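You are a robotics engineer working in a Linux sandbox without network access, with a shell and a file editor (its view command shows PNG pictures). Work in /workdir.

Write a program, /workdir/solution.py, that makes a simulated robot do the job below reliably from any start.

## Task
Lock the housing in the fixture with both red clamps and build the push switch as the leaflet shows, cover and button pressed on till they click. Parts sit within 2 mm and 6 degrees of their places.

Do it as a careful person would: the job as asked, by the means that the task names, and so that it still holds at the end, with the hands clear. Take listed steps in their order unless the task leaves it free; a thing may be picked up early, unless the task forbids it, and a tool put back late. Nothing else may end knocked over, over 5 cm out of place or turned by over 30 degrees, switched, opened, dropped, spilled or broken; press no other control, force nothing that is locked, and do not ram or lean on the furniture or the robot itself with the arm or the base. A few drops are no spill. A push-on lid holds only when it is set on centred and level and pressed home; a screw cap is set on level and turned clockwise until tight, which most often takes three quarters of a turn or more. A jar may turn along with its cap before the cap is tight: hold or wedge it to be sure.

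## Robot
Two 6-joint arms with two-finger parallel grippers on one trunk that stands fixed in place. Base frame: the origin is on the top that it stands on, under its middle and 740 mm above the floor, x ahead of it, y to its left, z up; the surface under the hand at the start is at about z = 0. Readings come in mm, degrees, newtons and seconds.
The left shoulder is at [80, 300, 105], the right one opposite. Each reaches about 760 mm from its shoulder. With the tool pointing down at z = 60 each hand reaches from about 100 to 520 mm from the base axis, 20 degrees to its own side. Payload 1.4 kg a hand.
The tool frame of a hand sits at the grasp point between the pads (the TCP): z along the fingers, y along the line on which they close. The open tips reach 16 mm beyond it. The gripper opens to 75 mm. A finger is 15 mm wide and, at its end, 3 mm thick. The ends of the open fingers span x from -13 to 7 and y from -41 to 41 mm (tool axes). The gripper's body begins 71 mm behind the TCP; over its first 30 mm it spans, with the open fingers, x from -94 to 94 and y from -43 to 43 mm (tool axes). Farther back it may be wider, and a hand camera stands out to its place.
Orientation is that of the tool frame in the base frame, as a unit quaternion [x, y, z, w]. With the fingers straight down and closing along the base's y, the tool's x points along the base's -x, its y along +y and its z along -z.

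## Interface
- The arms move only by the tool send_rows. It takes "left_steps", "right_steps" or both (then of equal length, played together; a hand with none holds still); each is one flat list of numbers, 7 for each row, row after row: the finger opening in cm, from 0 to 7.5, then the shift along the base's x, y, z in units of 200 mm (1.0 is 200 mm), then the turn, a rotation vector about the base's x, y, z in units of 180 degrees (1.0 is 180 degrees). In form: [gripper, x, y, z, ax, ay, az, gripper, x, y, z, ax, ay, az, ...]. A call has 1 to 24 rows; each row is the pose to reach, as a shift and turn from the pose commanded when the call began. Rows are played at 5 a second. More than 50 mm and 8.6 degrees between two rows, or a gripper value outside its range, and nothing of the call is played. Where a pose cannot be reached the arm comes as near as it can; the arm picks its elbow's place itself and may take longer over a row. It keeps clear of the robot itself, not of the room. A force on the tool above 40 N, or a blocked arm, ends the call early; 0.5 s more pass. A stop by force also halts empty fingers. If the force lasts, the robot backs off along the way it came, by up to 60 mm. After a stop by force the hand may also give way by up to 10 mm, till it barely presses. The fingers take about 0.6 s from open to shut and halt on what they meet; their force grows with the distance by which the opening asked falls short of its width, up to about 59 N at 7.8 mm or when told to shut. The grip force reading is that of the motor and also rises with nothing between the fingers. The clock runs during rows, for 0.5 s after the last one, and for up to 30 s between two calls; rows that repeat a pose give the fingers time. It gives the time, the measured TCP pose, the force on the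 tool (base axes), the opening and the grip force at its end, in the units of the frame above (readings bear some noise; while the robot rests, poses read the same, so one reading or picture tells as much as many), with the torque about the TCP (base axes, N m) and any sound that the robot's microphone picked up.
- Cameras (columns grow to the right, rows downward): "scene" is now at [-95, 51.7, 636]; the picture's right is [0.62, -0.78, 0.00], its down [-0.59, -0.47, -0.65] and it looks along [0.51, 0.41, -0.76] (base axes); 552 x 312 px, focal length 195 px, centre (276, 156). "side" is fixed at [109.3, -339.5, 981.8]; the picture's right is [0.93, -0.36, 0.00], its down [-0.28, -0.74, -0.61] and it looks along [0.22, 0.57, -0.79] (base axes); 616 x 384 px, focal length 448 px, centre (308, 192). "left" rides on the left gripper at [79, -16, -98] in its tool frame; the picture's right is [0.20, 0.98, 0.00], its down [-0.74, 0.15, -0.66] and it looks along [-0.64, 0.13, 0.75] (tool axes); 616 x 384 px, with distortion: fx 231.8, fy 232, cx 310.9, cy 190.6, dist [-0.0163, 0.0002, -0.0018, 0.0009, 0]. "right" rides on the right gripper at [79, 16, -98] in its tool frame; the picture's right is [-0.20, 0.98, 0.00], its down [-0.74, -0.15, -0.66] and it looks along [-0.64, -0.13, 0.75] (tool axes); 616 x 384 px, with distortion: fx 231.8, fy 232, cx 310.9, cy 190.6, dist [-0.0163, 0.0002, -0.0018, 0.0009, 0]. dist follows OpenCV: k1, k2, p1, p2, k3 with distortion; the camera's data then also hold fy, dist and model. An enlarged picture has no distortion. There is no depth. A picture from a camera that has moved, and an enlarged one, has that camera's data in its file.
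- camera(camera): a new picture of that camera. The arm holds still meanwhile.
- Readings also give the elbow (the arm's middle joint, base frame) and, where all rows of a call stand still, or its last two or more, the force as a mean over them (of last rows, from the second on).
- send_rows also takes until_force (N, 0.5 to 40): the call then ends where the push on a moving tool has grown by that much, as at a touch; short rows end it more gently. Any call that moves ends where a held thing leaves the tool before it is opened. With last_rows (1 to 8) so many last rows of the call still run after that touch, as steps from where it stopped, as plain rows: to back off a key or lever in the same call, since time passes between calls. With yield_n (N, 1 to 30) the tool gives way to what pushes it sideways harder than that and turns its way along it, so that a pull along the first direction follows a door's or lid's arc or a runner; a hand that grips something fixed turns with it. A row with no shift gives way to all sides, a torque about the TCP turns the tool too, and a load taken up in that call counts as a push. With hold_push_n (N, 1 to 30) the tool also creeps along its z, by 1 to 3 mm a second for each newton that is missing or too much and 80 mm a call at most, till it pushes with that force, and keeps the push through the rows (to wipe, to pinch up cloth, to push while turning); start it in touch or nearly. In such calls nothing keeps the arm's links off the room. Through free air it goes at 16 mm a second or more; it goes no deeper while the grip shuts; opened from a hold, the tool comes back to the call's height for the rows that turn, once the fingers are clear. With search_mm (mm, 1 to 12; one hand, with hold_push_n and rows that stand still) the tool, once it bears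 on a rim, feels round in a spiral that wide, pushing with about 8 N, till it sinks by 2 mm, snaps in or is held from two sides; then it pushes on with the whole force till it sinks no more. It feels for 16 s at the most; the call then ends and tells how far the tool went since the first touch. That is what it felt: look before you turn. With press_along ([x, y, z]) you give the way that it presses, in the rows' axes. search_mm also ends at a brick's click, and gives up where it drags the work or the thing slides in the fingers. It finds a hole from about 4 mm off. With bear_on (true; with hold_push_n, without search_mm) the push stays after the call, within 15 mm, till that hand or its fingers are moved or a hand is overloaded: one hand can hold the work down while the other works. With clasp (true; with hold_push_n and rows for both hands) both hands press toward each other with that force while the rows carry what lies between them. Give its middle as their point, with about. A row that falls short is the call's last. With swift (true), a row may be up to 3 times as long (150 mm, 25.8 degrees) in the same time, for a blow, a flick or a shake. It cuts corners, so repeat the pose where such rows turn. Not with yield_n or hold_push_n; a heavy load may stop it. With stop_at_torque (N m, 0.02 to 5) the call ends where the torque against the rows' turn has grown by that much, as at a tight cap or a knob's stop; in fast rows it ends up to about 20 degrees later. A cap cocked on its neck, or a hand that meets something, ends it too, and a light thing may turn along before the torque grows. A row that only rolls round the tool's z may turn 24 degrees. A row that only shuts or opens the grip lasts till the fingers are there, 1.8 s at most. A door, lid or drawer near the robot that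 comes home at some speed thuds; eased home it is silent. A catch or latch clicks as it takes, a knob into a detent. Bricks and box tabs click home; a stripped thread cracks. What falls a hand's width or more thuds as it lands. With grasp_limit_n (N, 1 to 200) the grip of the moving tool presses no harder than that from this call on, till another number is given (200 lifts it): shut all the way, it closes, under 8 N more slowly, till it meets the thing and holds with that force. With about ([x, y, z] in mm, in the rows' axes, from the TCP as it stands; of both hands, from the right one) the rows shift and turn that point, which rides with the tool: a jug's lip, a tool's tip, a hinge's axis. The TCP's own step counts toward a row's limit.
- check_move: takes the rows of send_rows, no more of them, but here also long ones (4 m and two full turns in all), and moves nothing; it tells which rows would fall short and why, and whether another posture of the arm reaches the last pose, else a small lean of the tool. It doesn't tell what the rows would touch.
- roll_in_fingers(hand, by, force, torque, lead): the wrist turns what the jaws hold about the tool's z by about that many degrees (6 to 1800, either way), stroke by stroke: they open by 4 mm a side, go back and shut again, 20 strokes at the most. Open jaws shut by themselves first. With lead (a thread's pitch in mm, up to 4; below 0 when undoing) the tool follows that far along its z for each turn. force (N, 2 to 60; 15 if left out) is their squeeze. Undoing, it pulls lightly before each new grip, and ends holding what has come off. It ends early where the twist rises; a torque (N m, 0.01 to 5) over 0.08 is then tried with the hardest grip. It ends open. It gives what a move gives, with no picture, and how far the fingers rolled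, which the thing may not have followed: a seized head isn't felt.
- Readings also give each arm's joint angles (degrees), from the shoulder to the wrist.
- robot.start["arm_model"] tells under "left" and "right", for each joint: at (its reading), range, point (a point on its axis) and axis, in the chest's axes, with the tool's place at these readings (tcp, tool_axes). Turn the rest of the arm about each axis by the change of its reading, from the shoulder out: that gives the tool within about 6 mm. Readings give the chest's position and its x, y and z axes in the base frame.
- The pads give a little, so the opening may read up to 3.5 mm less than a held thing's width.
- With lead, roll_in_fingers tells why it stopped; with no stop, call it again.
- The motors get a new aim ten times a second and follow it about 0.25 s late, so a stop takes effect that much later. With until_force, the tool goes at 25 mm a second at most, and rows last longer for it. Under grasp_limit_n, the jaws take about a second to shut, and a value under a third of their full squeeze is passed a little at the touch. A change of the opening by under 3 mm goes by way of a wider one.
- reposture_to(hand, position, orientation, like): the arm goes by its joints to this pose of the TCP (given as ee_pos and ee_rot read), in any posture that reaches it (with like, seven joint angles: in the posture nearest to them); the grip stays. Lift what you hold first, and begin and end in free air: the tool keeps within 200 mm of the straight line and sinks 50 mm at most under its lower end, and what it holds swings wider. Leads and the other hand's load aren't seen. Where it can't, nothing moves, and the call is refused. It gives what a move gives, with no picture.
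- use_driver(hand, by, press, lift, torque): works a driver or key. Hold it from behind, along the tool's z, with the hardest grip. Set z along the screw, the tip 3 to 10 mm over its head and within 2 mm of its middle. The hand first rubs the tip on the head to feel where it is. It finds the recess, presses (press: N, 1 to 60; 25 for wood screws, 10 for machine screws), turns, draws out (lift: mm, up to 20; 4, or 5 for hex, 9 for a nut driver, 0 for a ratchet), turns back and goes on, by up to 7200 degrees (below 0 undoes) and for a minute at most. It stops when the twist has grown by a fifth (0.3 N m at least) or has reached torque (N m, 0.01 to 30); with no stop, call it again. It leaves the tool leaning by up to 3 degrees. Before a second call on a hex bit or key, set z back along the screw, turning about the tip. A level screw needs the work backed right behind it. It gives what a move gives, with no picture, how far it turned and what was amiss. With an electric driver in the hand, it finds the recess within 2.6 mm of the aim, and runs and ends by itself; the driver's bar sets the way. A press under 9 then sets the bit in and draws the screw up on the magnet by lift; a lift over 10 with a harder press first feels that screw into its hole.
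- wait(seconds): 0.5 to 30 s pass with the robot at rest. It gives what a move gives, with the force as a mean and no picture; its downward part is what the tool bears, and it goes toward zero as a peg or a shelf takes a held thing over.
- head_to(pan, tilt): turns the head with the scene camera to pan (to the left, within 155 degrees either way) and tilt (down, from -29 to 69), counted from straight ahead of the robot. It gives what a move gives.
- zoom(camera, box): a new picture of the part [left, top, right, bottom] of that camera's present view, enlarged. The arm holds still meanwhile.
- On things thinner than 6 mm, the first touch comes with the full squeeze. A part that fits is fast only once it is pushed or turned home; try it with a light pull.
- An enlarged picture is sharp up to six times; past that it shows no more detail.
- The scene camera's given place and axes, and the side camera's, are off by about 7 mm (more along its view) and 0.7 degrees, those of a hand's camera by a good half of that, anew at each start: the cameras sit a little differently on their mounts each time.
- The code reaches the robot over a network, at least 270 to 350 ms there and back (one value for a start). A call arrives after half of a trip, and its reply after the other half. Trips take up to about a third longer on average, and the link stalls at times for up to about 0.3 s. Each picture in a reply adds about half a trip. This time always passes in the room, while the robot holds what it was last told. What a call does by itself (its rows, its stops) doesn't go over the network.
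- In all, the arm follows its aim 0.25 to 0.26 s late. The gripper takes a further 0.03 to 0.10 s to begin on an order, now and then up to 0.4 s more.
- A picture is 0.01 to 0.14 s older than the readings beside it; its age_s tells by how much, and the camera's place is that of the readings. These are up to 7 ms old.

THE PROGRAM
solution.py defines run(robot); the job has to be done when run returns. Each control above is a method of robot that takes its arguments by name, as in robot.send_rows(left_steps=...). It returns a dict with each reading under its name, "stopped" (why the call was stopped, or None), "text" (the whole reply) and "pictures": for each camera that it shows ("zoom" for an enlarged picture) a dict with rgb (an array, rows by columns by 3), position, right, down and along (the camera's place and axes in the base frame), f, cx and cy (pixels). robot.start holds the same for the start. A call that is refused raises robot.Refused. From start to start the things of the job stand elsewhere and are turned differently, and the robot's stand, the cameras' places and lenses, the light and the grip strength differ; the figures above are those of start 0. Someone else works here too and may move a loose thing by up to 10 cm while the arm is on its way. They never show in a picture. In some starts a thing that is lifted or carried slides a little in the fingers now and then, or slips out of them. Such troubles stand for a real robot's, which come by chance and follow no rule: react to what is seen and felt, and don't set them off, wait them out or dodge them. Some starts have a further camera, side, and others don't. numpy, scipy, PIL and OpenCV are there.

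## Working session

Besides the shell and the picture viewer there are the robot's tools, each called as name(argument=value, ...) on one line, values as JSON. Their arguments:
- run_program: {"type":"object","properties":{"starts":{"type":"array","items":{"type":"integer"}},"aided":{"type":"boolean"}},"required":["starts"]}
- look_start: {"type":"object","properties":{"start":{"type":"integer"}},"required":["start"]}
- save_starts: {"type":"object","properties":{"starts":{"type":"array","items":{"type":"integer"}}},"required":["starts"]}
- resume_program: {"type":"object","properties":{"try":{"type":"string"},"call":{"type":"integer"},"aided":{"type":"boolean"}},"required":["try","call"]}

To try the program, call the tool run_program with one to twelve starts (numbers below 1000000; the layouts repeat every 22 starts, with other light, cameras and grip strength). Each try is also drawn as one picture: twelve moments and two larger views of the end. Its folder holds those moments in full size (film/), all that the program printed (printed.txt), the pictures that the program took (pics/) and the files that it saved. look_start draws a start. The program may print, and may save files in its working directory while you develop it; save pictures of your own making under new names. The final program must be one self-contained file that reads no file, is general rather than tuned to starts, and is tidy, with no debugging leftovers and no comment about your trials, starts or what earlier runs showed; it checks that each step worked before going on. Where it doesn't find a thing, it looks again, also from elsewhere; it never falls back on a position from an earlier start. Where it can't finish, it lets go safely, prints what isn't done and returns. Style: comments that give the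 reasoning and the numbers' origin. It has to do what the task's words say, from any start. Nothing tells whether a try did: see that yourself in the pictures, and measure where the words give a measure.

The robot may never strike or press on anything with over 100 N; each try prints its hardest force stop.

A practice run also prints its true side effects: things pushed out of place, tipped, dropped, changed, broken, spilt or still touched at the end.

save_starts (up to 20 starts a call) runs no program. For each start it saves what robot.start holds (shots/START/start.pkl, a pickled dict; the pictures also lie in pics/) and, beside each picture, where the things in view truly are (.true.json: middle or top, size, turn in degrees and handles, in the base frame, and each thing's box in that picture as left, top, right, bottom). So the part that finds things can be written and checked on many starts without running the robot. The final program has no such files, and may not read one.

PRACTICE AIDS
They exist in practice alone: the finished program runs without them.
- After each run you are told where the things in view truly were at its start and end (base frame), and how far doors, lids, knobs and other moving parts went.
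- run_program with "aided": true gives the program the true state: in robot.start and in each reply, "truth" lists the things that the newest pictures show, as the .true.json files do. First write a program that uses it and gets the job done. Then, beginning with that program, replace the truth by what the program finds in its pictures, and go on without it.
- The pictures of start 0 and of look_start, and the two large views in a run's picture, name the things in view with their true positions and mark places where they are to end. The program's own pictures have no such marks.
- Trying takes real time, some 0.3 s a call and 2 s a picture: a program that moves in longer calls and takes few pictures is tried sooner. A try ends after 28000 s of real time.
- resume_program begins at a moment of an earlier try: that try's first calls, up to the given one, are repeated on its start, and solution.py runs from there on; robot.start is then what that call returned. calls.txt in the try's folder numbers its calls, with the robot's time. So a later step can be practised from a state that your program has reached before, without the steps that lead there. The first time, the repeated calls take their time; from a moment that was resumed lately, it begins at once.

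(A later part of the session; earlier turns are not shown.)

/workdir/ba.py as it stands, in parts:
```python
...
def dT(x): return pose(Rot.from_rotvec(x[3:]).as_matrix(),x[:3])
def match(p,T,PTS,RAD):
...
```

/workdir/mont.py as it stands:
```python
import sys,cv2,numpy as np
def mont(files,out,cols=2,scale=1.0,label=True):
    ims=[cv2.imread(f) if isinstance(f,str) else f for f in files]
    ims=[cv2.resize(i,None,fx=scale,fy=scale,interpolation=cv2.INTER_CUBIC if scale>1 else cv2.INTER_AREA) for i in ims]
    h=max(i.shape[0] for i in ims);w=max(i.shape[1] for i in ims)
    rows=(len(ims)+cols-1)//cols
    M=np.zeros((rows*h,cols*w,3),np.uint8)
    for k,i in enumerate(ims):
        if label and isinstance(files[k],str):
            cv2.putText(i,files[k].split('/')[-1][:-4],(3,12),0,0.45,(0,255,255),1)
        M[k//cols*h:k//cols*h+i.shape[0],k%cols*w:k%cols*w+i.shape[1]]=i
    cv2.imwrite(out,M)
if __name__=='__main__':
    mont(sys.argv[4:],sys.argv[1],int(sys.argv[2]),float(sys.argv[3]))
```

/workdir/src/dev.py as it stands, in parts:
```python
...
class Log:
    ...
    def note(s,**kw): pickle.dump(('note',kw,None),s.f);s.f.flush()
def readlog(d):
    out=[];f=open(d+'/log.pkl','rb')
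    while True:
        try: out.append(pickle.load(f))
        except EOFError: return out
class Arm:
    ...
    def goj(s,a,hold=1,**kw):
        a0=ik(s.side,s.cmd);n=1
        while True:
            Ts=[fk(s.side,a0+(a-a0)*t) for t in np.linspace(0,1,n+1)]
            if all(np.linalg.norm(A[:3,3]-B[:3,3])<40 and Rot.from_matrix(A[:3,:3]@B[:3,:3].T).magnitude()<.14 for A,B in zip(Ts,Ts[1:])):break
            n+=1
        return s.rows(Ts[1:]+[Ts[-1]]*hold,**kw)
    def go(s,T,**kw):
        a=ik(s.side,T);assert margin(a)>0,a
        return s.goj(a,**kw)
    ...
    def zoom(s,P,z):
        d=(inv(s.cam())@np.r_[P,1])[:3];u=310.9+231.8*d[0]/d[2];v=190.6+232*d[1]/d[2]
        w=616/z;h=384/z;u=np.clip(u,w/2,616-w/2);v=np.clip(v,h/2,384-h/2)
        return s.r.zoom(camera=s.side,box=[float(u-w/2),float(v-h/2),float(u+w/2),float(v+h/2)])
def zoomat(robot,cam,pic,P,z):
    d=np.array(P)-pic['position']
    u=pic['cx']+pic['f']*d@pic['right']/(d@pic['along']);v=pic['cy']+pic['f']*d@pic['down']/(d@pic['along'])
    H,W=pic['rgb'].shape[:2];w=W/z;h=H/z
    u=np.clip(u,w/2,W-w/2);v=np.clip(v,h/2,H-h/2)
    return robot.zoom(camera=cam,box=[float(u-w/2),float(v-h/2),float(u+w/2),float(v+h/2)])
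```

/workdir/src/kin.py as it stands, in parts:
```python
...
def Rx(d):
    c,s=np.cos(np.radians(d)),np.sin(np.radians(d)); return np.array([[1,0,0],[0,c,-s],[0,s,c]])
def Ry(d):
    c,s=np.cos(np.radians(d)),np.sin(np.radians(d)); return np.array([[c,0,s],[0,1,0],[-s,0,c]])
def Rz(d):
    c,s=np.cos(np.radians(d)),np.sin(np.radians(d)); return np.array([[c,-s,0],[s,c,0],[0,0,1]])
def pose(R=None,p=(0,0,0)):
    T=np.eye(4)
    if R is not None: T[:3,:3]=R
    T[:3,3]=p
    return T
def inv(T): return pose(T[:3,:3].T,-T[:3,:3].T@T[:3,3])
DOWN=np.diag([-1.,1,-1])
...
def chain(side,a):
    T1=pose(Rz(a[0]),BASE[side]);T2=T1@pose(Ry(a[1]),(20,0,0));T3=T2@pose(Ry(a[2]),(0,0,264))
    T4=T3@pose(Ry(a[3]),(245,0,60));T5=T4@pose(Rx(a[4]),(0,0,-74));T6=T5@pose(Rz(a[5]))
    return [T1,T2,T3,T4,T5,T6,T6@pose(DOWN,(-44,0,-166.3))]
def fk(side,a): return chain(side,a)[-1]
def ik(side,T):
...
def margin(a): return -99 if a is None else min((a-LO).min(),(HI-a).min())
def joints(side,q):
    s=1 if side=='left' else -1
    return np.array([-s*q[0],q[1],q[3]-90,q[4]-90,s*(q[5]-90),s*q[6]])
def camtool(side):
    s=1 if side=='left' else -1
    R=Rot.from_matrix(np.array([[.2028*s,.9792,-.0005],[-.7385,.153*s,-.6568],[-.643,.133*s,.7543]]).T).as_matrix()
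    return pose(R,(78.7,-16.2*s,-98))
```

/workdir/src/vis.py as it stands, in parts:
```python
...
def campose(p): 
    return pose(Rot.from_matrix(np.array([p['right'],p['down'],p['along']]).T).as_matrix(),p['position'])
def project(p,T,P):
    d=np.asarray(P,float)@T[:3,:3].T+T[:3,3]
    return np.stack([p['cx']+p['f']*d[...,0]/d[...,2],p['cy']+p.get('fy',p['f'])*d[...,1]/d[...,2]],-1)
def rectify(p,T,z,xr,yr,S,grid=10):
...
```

```bash
cd /workdir; cat > ba3.py <<'E'
from ba import *
L=readlog('runs/009_start0');pics=[r['pictures']['zoom'] for n,k,r in L if n=='zoom'][:60]
cmd=np.array([k['cmd'] for n,k,r in L if n=='note']);moves=[r for n,k,r in L if n=='send_rows'][2:62]
F=pose(Rz(-135),(385.5,208.5,0))
def model(m):
    return np.array([(x,y,m[2]) for x in(-m[0],0,m[0]) for y in(-m[1],m[1])]+[(x,y,m[5]) for x in(-m[3],m[3]) for y in(-m[4],m[4])],float)
m0=np.array([45.3,33.75,66.5,92.7,40.35,59.75]);RAD=np.array([2.2]*6+[4]*4);P=model(m0)
obs=[match(p,inv(campose(p))@F,P,RAD) for p in pics];print([len(o[1]) for o in obs])
Ac=np.array([ik('left',campose(p)@inv(camtool('left'))) for p in pics])
Ae=np.array([joints('left',r['left_joint angles']) for r in moves])
print('cam-enc',(Ac-Ae).std(0),[np.corrcoef((Ac-Ae)[:,j],(cmd-Ae)[:,j])[0,1].round(2) for j in range(6)])
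def play(A,b):
    y=A[0].copy();o=[]
    for a in A: y=np.clip(y,a-abs(b),a+abs(b));o.append(y-a)
    return np.array(o)
for name,A in (('cam',Ac),('enc',Ae)):
  for mode in ('none','lin','play','both'):
    def res(x):
        D=A+x[:6]+(mode in('lin','both'))*x[12:18]*(cmd-A)+(mode in('play','both'))*play(A,x[18:24])
        r=[x[:6]/5,x[6:12]/[10,10,10,2,2,2],x[12:24]/2]
        for i in range(3,60): r.append((project(pics[i],inv(fk('left',D[i])@camtool('left')@dT(x[6:12]*[1,1,1,.01745,.01745,.01745]))@F,P[obs[i][1]])-obs[i][2]).ravel())
        return np.concatenate(r)
    s=least_squares(res,np.r_[np.zeros(18),np.ones(6)*.15],loss='soft_l1',f_scale=1,max_nfev=20);x=s.x
    print(name,mode,'rms',np.sqrt(np.mean(s.fun[24:]**2)).round(2),'lin',x[12:18],'play',x[18:24])
for i in range(10,34): print(cmd[i,[0,3,4]]-cmd[0,[0,3,4]],Ae[i,[0,3,4]]-cmd[0,[0,3,4]],Ac[i,[0,3,4]]-cmd[0,[0,3,4]])
E
python3 ba3.py; rm -f v/a.png;  F=(runs/009_start0/pics/*zoom.png); python3 mont.py v/a.png 3 1 ${F[60]} ${F[63]} ${F[65]} runs/009_start0/pics/1*_left.png ${F[66]} ${F[67]}
```

```text
[8, 8, 8, 8, 7, 7, 7, 7, 8, 8, 8, 8, 8, 8, 8, 9, 9, 9, 8, 8, 8, 7, 7, 7, 7, 7, 7, 7, 7, 8, 9, 9, 8, 9, 9, 9, 9, 9, 9, 9, 9, 9, 8, 8, 8, 8, 7, 7, 7, 7, 7, 7, 6, 7, 7, 8, 8, 8, 8, 8]
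cam-enc [0.04 0.05 0.08 0.06 0.04 0.04] [np.float64(0.04), np.float64(0.2), np.float64(0.12), np.float64(0.46), np.float64(0.53), np.float64(0.59)]
cam none rms 1.69 lin [0. 0. 0. 0. 0. 0.] play [0. 0. 0. 0. 0. 0.]
cam lin rms 0.86 lin [-0.5  -0.08 -0.03 -0.07 -0.23 -0.09] play [0. 0. 0. 0. 0. 0.]
cam play rms 0.57 lin [ 0.  0.  0.  0. -0. -0.] play [ 0.19  0.07  0.03 -0.02  0.1   0.07]
cam both rms 0.54 lin [-0.   -0.04 -0.02 -0.06 -0.01 -0.03] play [ 0.19  0.05 -0.02 -0.    0.1   0.06]
enc none rms 1.69 lin [0. 0. 0. 0. 0. 0.] play [0. 0. 0. 0. 0. 0.]
enc lin rms 1.11 lin [-0.48 -0.06 -0.01 -0.02 -0.19 -0.09] play [0. 0. 0. 0. 0. 0.]
enc play rms 0.81 lin [-0.  0. -0. -0.  0. -0.] play [ 0.19  0.07 -0.01  0.01  0.09  0.07]
enc both rms 0.8 lin [ 0.02 -0.01  0.01 -0.   -0.02 -0.01] play [ 0.19  0.06 -0.01  0.01  0.08  0.06]
[ 0.   -0.73  0.72] [ 0.   -1.14  1.07] [ 0.05 -1.    1.14]
[ 0.34 -1.19  0.11] [ 0.1  -1.24  0.67] [ 0.08 -1.1   0.77]
[ 0.4  -1.68 -0.15] [ 0.1  -1.24  0.37] [ 0.08 -1.05  0.46]
[ 0.59 -1.39 -0.42] [ 0.1  -1.24  0.27] [ 0.12 -1.1   0.34]
[ 0.91 -0.72 -1.07] [ 0.4  -1.14 -0.43] [ 0.42 -0.9  -0.4 ]
[ 0.74 -0.27 -1.29] [ 0.4  -0.44 -0.83] [ 0.41 -0.19 -0.74]
[ 0.39 -0.06 -0.78] [ 0.3  -0.14 -0.73] [ 0.36 -0.05 -0.64]
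[ 0.29 -0.59 -0.63] [ 0.3  -0.24 -0.73] [ 0.37 -0.06 -0.64]
[ 0.22 -1.07 -0.23] [ 0.2  -0.24 -0.63] [ 0.24 -0.08 -0.55]
[ 0.14 -1.66  0.16] [ 0.2  -1.14 -0.63] [ 0.24 -0.99 -0.46]
[-0.11 -1.06  0.49] [ 0.1  -1.04 -0.03] [ 0.09 -0.91  0.08]
[-0.37 -0.76  1.07] [ 0.   -0.94  0.37] [ 0.08 -0.79  0.51]
[-0.64 -1.29  1.66] [-0.3  -0.94  0.97] [-0.21 -0.81  1.05]
[-0.97 -1.81  1.38] [-0.5  -1.34  0.87] [-0.42 -1.26  0.98]
[-1.14 -1.15  0.87] [-0.7  -1.34  0.87] [-0.76 -1.11  0.95]
[-1.35 -0.84  0.67] [-1.   -1.14  0.87] [-0.97 -0.92  0.93]
[-1.25 -0.45  0.03] [-1.   -1.04  0.77] [-0.96 -0.92  0.79]
[-0.91 -0.33 -0.17] [-0.9  -0.84  0.37] [-0.85 -0.7   0.4 ]
[-0.65 -0.19  0.08] [-0.7  -0.74  0.37] [-0.71 -0.54  0.43]
[-0.56  0.45  0.38] [-0.7  -0.44  0.47] [-0.63 -0.33  0.52]
[-0.33  0.62  0.01] [-0.6  -0.14  0.37] [-0.64  0.05  0.46]
[-0.13  0.83  0.68] [-0.4   0.06  0.47] [-0.37  0.25  0.51]
[0.17 1.48 1.27] [-0.2   0.46  0.87] [-0.18  0.71  0.94]
[0.25 2.18 1.53] [0.   1.06 0.87] [0.   1.37 0.99]
```

View /workdir/v/a.png

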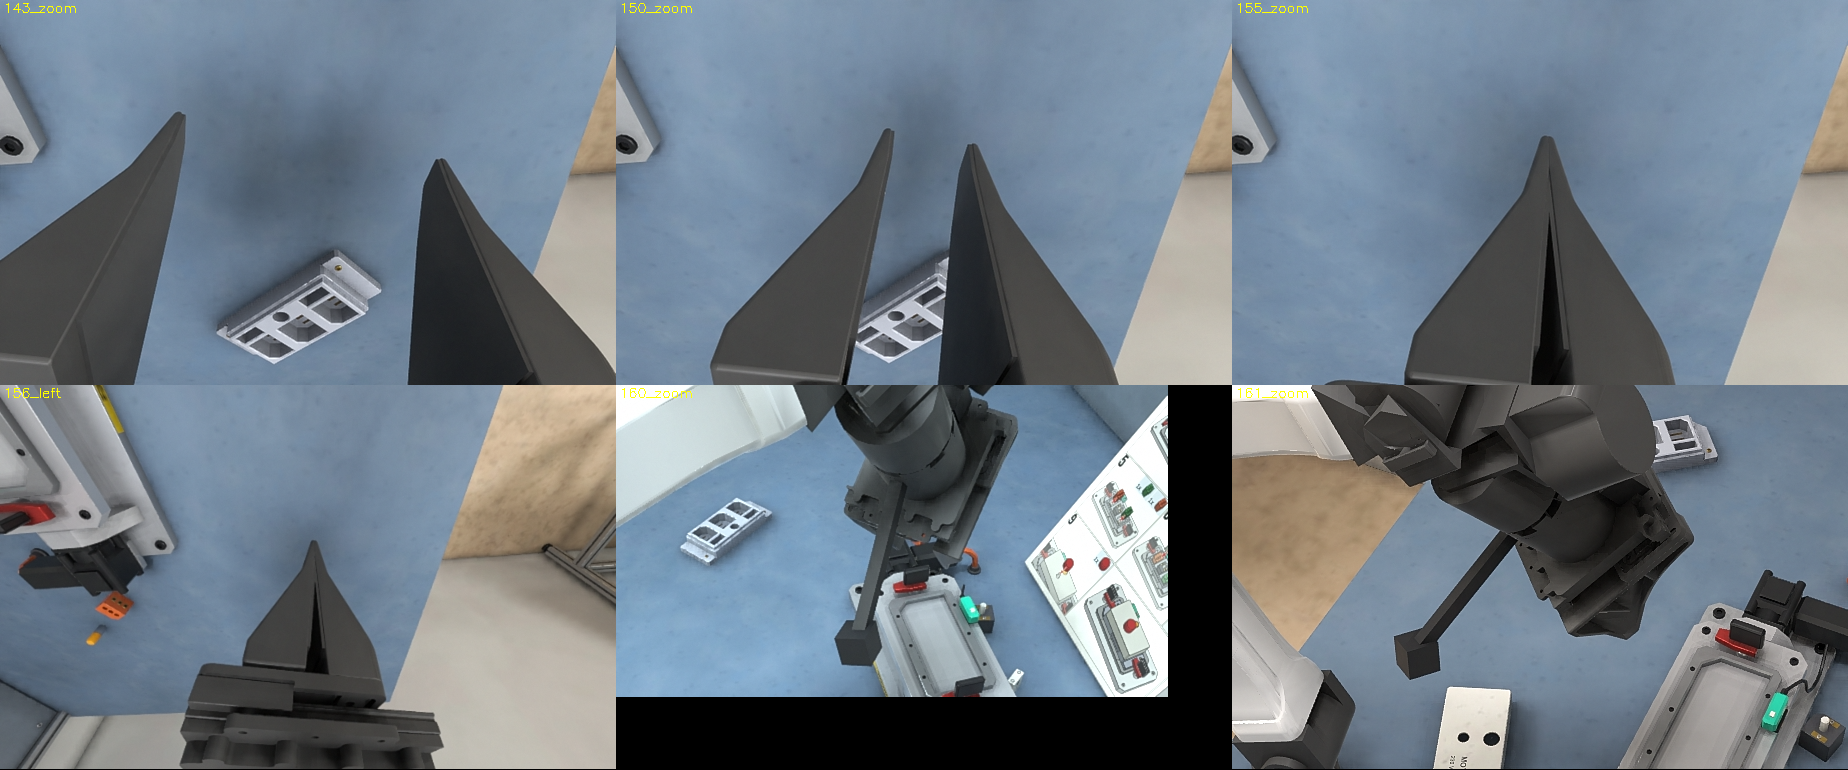

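```bash
cd /workdir
cat > solution.py <<'E'
import sys;sys.path.insert(0,'/workdir/src')
from dev import *
np.set_printoptions(precision=1,suppress=True,linewidth=170)
def run(robot):
    robot=Log(robot);L=Arm(robot,'left')
    L.go(pose(DOWN,(350,295,160)));L.grip=4;robot.head_to(pan=20,tilt=45)
    pic=robot.camera(camera='scene')['pictures']['scene'];rng=np.random.default_rng(0)
    for axis in (1,0):
        best=None
        for _ in range(6000):
            c=np.array([rng.uniform(200,380),rng.uniform(60,250),rng.uniform(280,400)]);v=pic['position']-c;v/=np.linalg.norm(v)
            z=np.cross(v,rng.normal(size=3));z/=np.linalg.norm(z);v=v*rng.choice([-1,1])
            R=np.array([np.cross(v,z),v,z]).T if axis==1 else np.array([v,np.cross(z,v),z]).T
            T=pose(R,c+R@[10,0,30]);m=margin(ik('left',T))
            if T[2,3]>260 and (best is None or m>best[0]): best=(m,T,c)
        L.go(best[1],hold=3);zoomat(robot,'scene',pic,best[2],3.5);zoomat(robot,'scene',pic,best[2]+best[1][:3,:3]@[0,0,10],6)
    L.grip=7.5;L.go(pose(DOWN,(300,295,160)))
    for name,P,zm in (('housing',(257,275,11),2.2),('green',(445,64,13),5)):
        break
E
cat >> solution.py <<'E'
    for name,P,zm in (('cover',(207,296,10),2.6),('cord',(215,177,12),6),('button',(203,67,8),6),('green',(214,-23,13),5),('housing',(477,576,11),2.4),('contact',(488,197,20),5),('lamp',(683,332,16),6)):
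        C=np.array(P,float);rad=np.degrees(np.arctan2(C[1]-300,C[0]-60));robot.note(name=name,P=P)
        for psi in {'cover':(-100,-30,40,100),'housing':(-100,-60,-20,20,60,100),'lamp':(0,),'contact':(0,90),'button':(0,)}.get(name,(-100,0,100)):
            for _ in range(5000):
                R=Rz(rad)@Ry(-rng.uniform(0,45))@Rx(rng.uniform(-20,20))@Rz(psi)@DOWN
                Tc=pose(R)@camtool('left');dist=rng.uniform(170,230+_/40)
                ray=np.array([rng.uniform(-.2,.2),rng.uniform(-.42,-.2),1]);ray/=np.linalg.norm(ray)
                p=C-Tc[:3,:3]@ray*dist-Tc[:3,3];Tt=pose(R,p);a=ik('left',Tt);zmin=135 if name=='contact' else 65
                if margin(a)<3 or p[2]<zmin or (Tt@camtool('left'))[2,3]<130: continue
                if min(np.linalg.norm(p[:2]-[385-t*.707,208-t*.707]) for t in range(-150,130,20))<110 and p[2]<135: continue
                up=a.copy();up[1]-=15;up[3]-=5
                now=ik('left',L.cmd);now[1]-=15;now[3]-=5
                L.goj(now,hold=0);L.goj(up,hold=0);L.goj(a);L.zoom(C,zm);break
            else: print('none',name,psi)
E
```

```text
(no output)
```

run_program(starts=[0], aided=true)

```text
start 0: the program ran to its end; ended at 152 s after 91 calls; force stops 0; side effects: none; picture: runs/010_start0/film.png
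truly, at the start (base frame, mm): long switch housing middle [477.0, 576.0, 11.0], turned 173.0 degrees; orange mains terminal middle [598.0, 337.0, 13.0], turned 164.0 degrees; green load terminal middle [214.0, -23.0, 13.0], turned -57.0 degrees; contact unit middle [488.0, 197.0, 20.0], turned -150.0 degrees; cord grip middle [415.0, 125.0, 12.0], turned 173.0 degrees; cord grip middle [215.0, 177.0, 12.0], turned -44.0 degrees; pilot lamp middle [683.0, 332.0, 16.0], turned 21.0 degrees; switch cover middle [207.0, 296.0, 10.0], turned -114.0 degrees; button cap middle [203.0, 67.0, 8.0], turned 105.0 degrees; left swing clamp middle [442.0, 270.0, 83.0], turned to 0.0 degrees (shut 90.0, open 0.0); right swing clamp middle [324.0, 152.0, 83.0], turned to 0.0 degrees (shut 90.0, open 0.0); leaflet middle [538.0, -27.0, 133.0], turned -136.0 degrees
truly, at the end (base frame, mm): long switch housing middle [477.0, 576.0, 11.0], turned 173.0 degrees; orange mains terminal middle [598.0, 337.0, 13.0], turned 164.0 degrees; green load terminal middle [214.0, -23.0, 13.0], turned -57.0 degrees; contact unit middle [488.0, 197.0, 20.0], turned -150.0 degrees; cord grip middle [415.0, 125.0, 12.0], turned 173.0 degrees; cord grip middle [215.0, 177.0, 12.0], turned -44.0 degrees; pilot lamp middle [683.0, 332.0, 16.0], turned 21.0 degrees; switch cover middle [207.0, 296.0, 10.0], turned -114.0 degrees; button cap middle [203.0, 67.0, 8.0], turned 105.0 degrees; left swing clamp middle [442.0, 270.0, 83.0], turned to 0.0 degrees (shut 90.0, open 0.0); right swing clamp middle [324.0, 152.0, 83.0], turned to 0.0 degrees (shut 90.0, open 0.0); leaflet middle [538.0, -27.0, 133.0], turned -136.0 degrees
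truly, parts that move: left swing clamp turns from 90 (shut) to 0 (open) degrees: 0 at the start, 0 to 0 on the way, 0 at the end; right swing clamp turns from 90 (shut) to 0 (open) degrees: 0 at the start, 0 to 0 on the way, 0 at the end
```

```bash
cd /workdir; cat > t1.py <<'E'
import sys;sys.path.insert(0,'src')
from dev import *;from vis import *
L=readlog('runs/010_start0');out=[]
for n,k,r in L:
    if n=='send_rows': T=pose(Rot.from_quat(r['left_ee_rot']).as_matrix(),r['left_ee_pos'])
    if n=='zoom' and k['camera']=='scene': out.append((T,r['pictures']['zoom']))
A=pose(np.array([[1,0,0],[0,0,1],[0,-1,0]]).T*[1,-1,-1])   # plane x, -z
B=pose(np.array([[0,1,0],[0,0,-1],[-1,0,0]]).T)
ims=[]
for (T,p),M in ((out[0],A),(out[2],B)):
    p=dict(p);p['rgb']=(255*(p['rgb']/255.)**.6).astype(np.uint8)
    ims.append(rectify(p,inv(campose(p))@T@M,0,(-100,100),(-30,130),4.2))
cv2.imwrite('v/a.png',np.hstack(ims))
E
rm -f v/a.png; python3 t1.py
```

```text
(no output)
```

View /workdir/v/a.png

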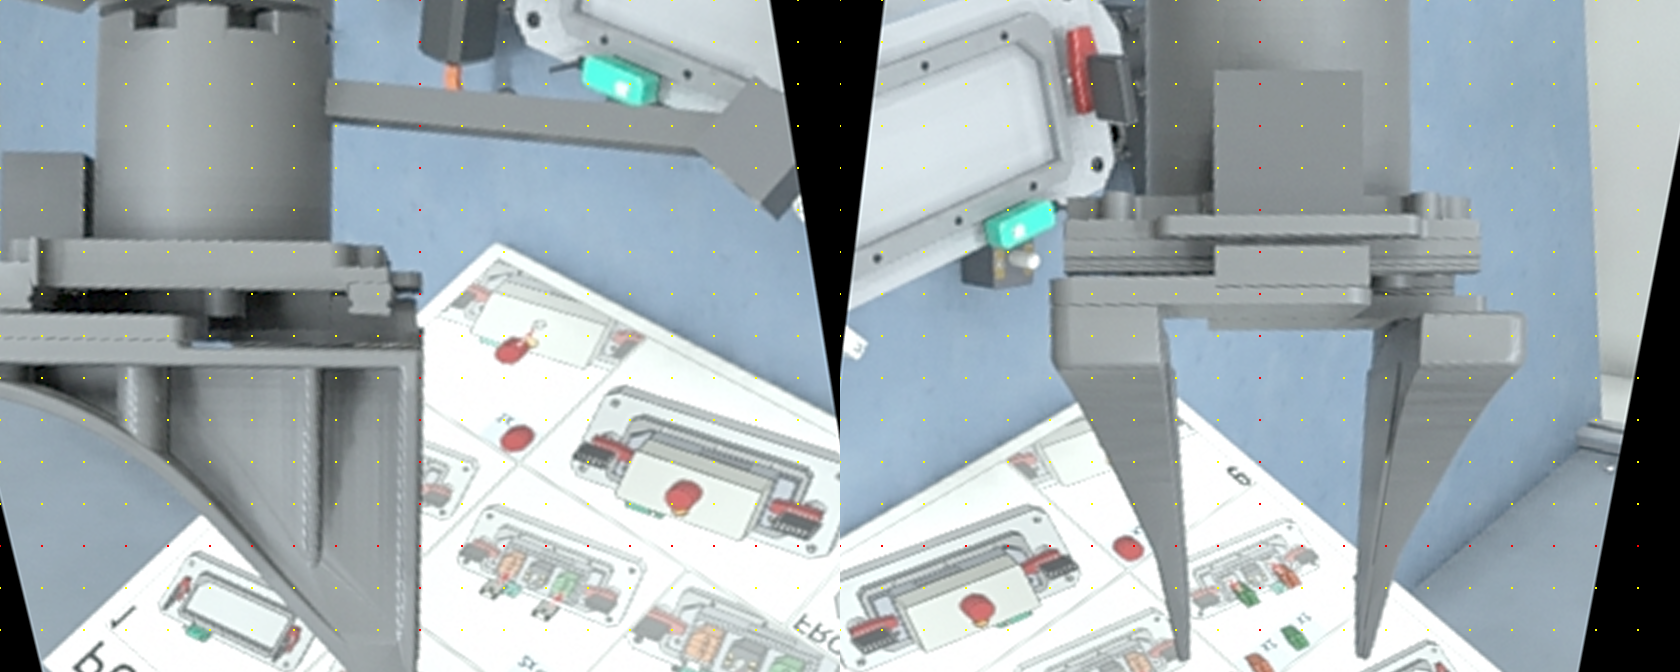

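```bash
cd /workdir; sed -i 's/for (T,p),M in ((out\[0\],A),(out\[2\],B)):/for (T,p),M,zz in ((out[0],A,20),(out[2],B,0)):/; s/T@M,0,(-100,100),(-30,130),4.2/T@M,zz,(-60,40) if zz else (-45,55),(-50,20),7/' t1.py; rm -f v/a.png; python3 t1.py
```

```text
(no output)
```

View /workdir/v/a.png

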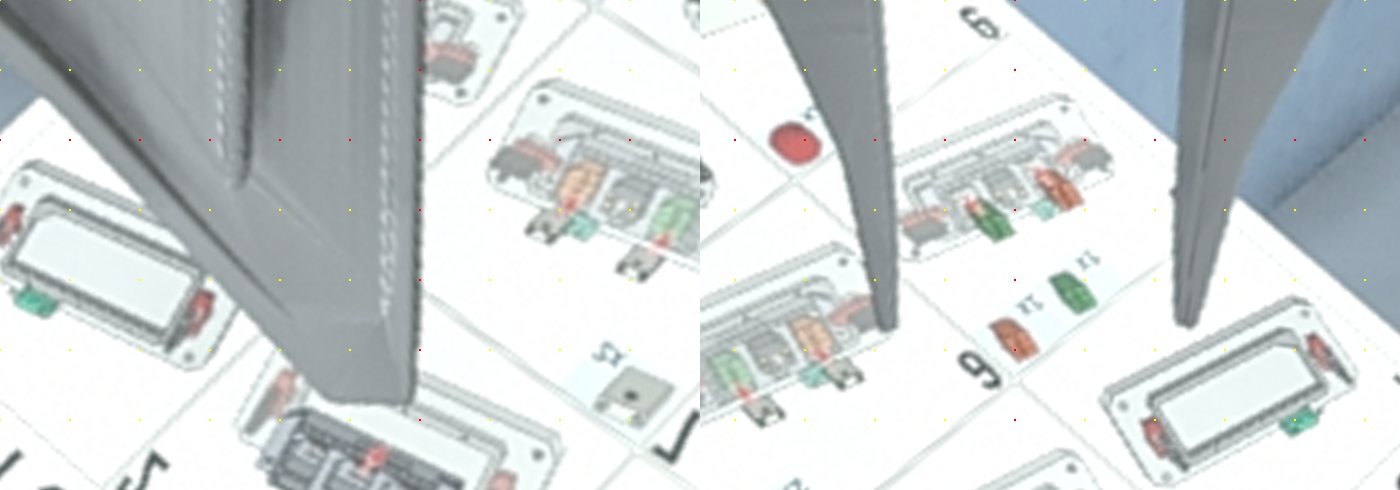

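```bash
cd /workdir
cat > cal0.py <<'E'
import sys;sys.path.insert(0,'src')
from dev import *;from vis import *
def dT(x): return pose(Rot.from_rotvec(x[3:]).as_matrix(),x[:3])
def torque(a):
    C=chain('left',a);ms=[(1,(0,0,130),1.2),(2,(130,0,50),.9),(3,(20,0,-50),.4),(4,(0,0,-20),.4),(5,(-10,0,-70),.7)]
    ax=[2,1,1,1,0,2];t=np.zeros(6)
    for j in range(6):
        for l,c,m in ms:
            if l>=j: t[j]+=np.cross((C[l]@np.r_[c,1])[:3]-C[j][:3,3],[0,0,-9.81e-3*m])@C[j][:3,ax[j]]
    return t
def truecam(p):
    a=ik('left',campose(p)@inv(camtool('left')))
    a=a+[-.54,1.92,1.95,.49,2.12,.74]+np.array([0,-.16,-.38,.36,-1.83,-2.91])*torque(a)
    return fk('left',a)@camtool('left')@dT(np.r_[-.09,2.09,-2.56,np.radians([-.44,-.11,-.24])])
YAW=dict(cover=-114,cord=-44,button=105,green=-57,housing=173,contact=-150,lamp=21,orange=164)
def partpics():
    out={}
    for n,k,r in readlog('runs/010_start0'):
        if n=='note': name=k['name'];F=pose(Rz(YAW[name]),(*k['P'][:2],0))
        if n=='zoom' and k['camera']=='left': p=r['pictures']['zoom'];out.setdefault(name,[]).append((p,inv(truecam(p))@F))
    return out
E
cat > t1.py <<'E'
from cal0 import *
D=partpics()
ims=[rectify(p,T,22,(-72,72),(-36,36),6.2) for p,T in (D['housing'][i] for i in (0,2,3,5))]
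cv2.imwrite('v/a.png',np.vstack([np.hstack(ims[:2]),np.hstack(ims[2:])]))
E
rm -f v/a.png; python3 t1.py
```

```text
(no output)
```

View /workdir/v/a.png

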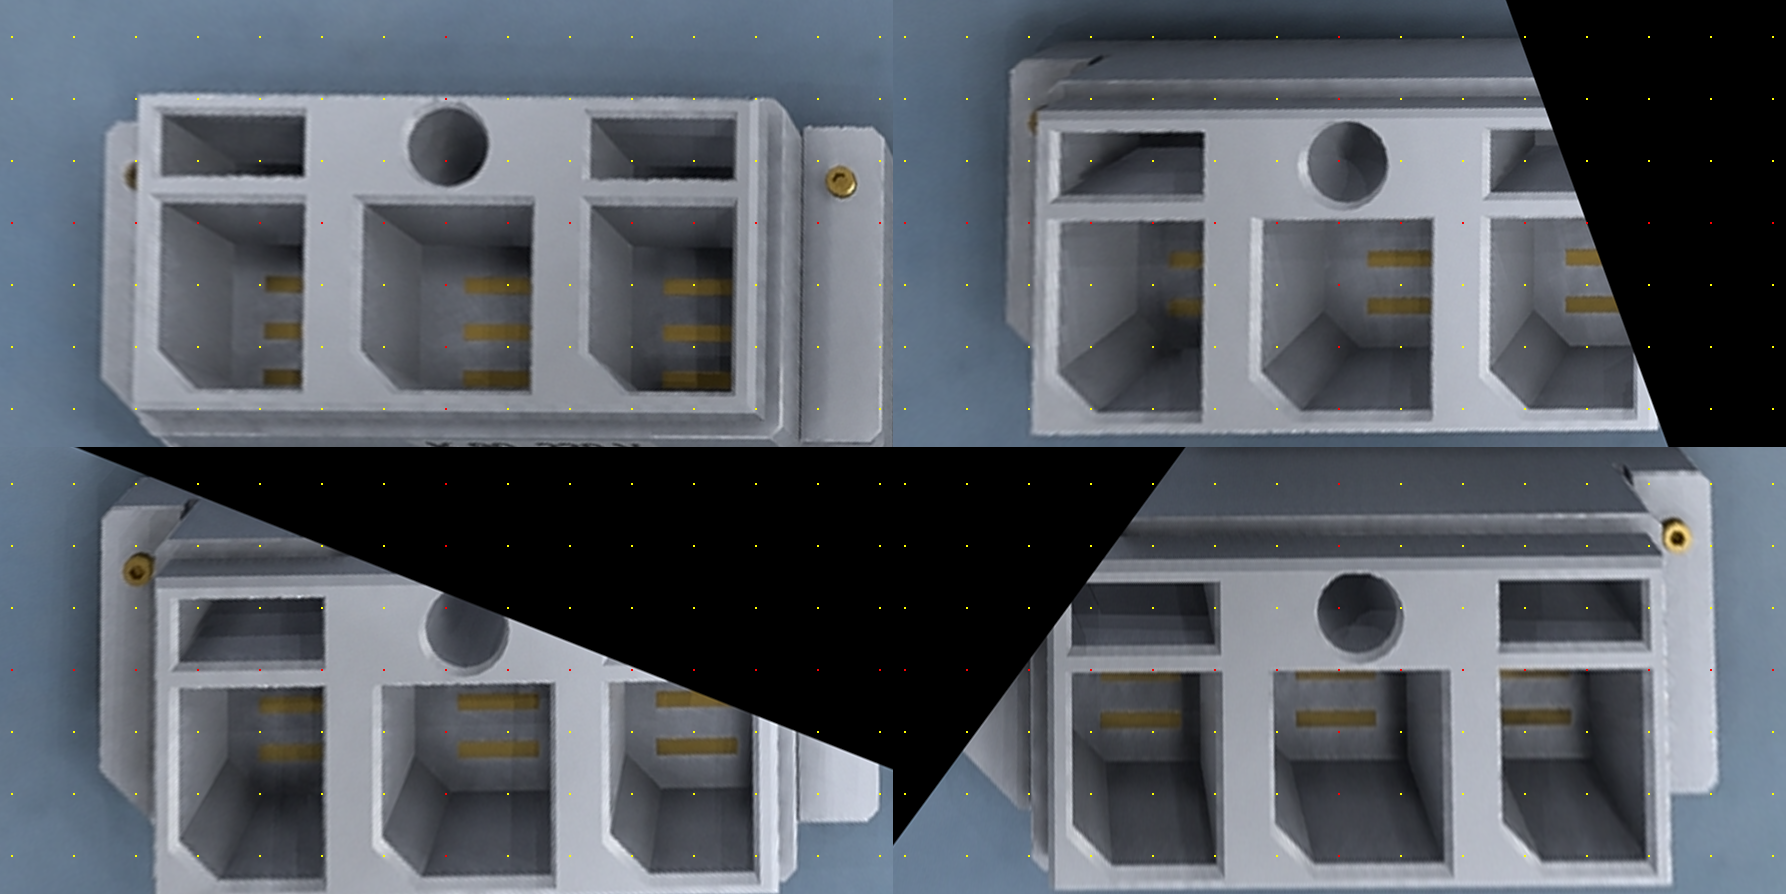

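```bash
cd /workdir; cat > t1.py <<'E'
from cal0 import *
D=partpics()
ims=[]
for n,i,z in (('green',0,25),('green',2,25),('contact',0,25),('contact',1,25),('cord',0,24),('cord',1,24),('button',0,15),('lamp',0,32)):
    p,T=D[n][i];p=dict(p);p['rgb']=(255*(p['rgb']/255.)**(.6 if n=='contact' else 1)).astype(np.uint8);ims.append(rectify(p,T,z,(-25,25),(-25,25),8))
c=[rectify(p,T,19,(-65,65),(-40,40),800/130)[:,:800] for p,T in (D['cover'][1],D['cover'][3])]
cv2.imwrite('v/a.png',np.vstack([np.hstack(ims[:4]),np.hstack(ims[4:]),np.hstack(c)]))
E
rm -f v/a.png; python3 t1.py
```

```text
(no output)
```

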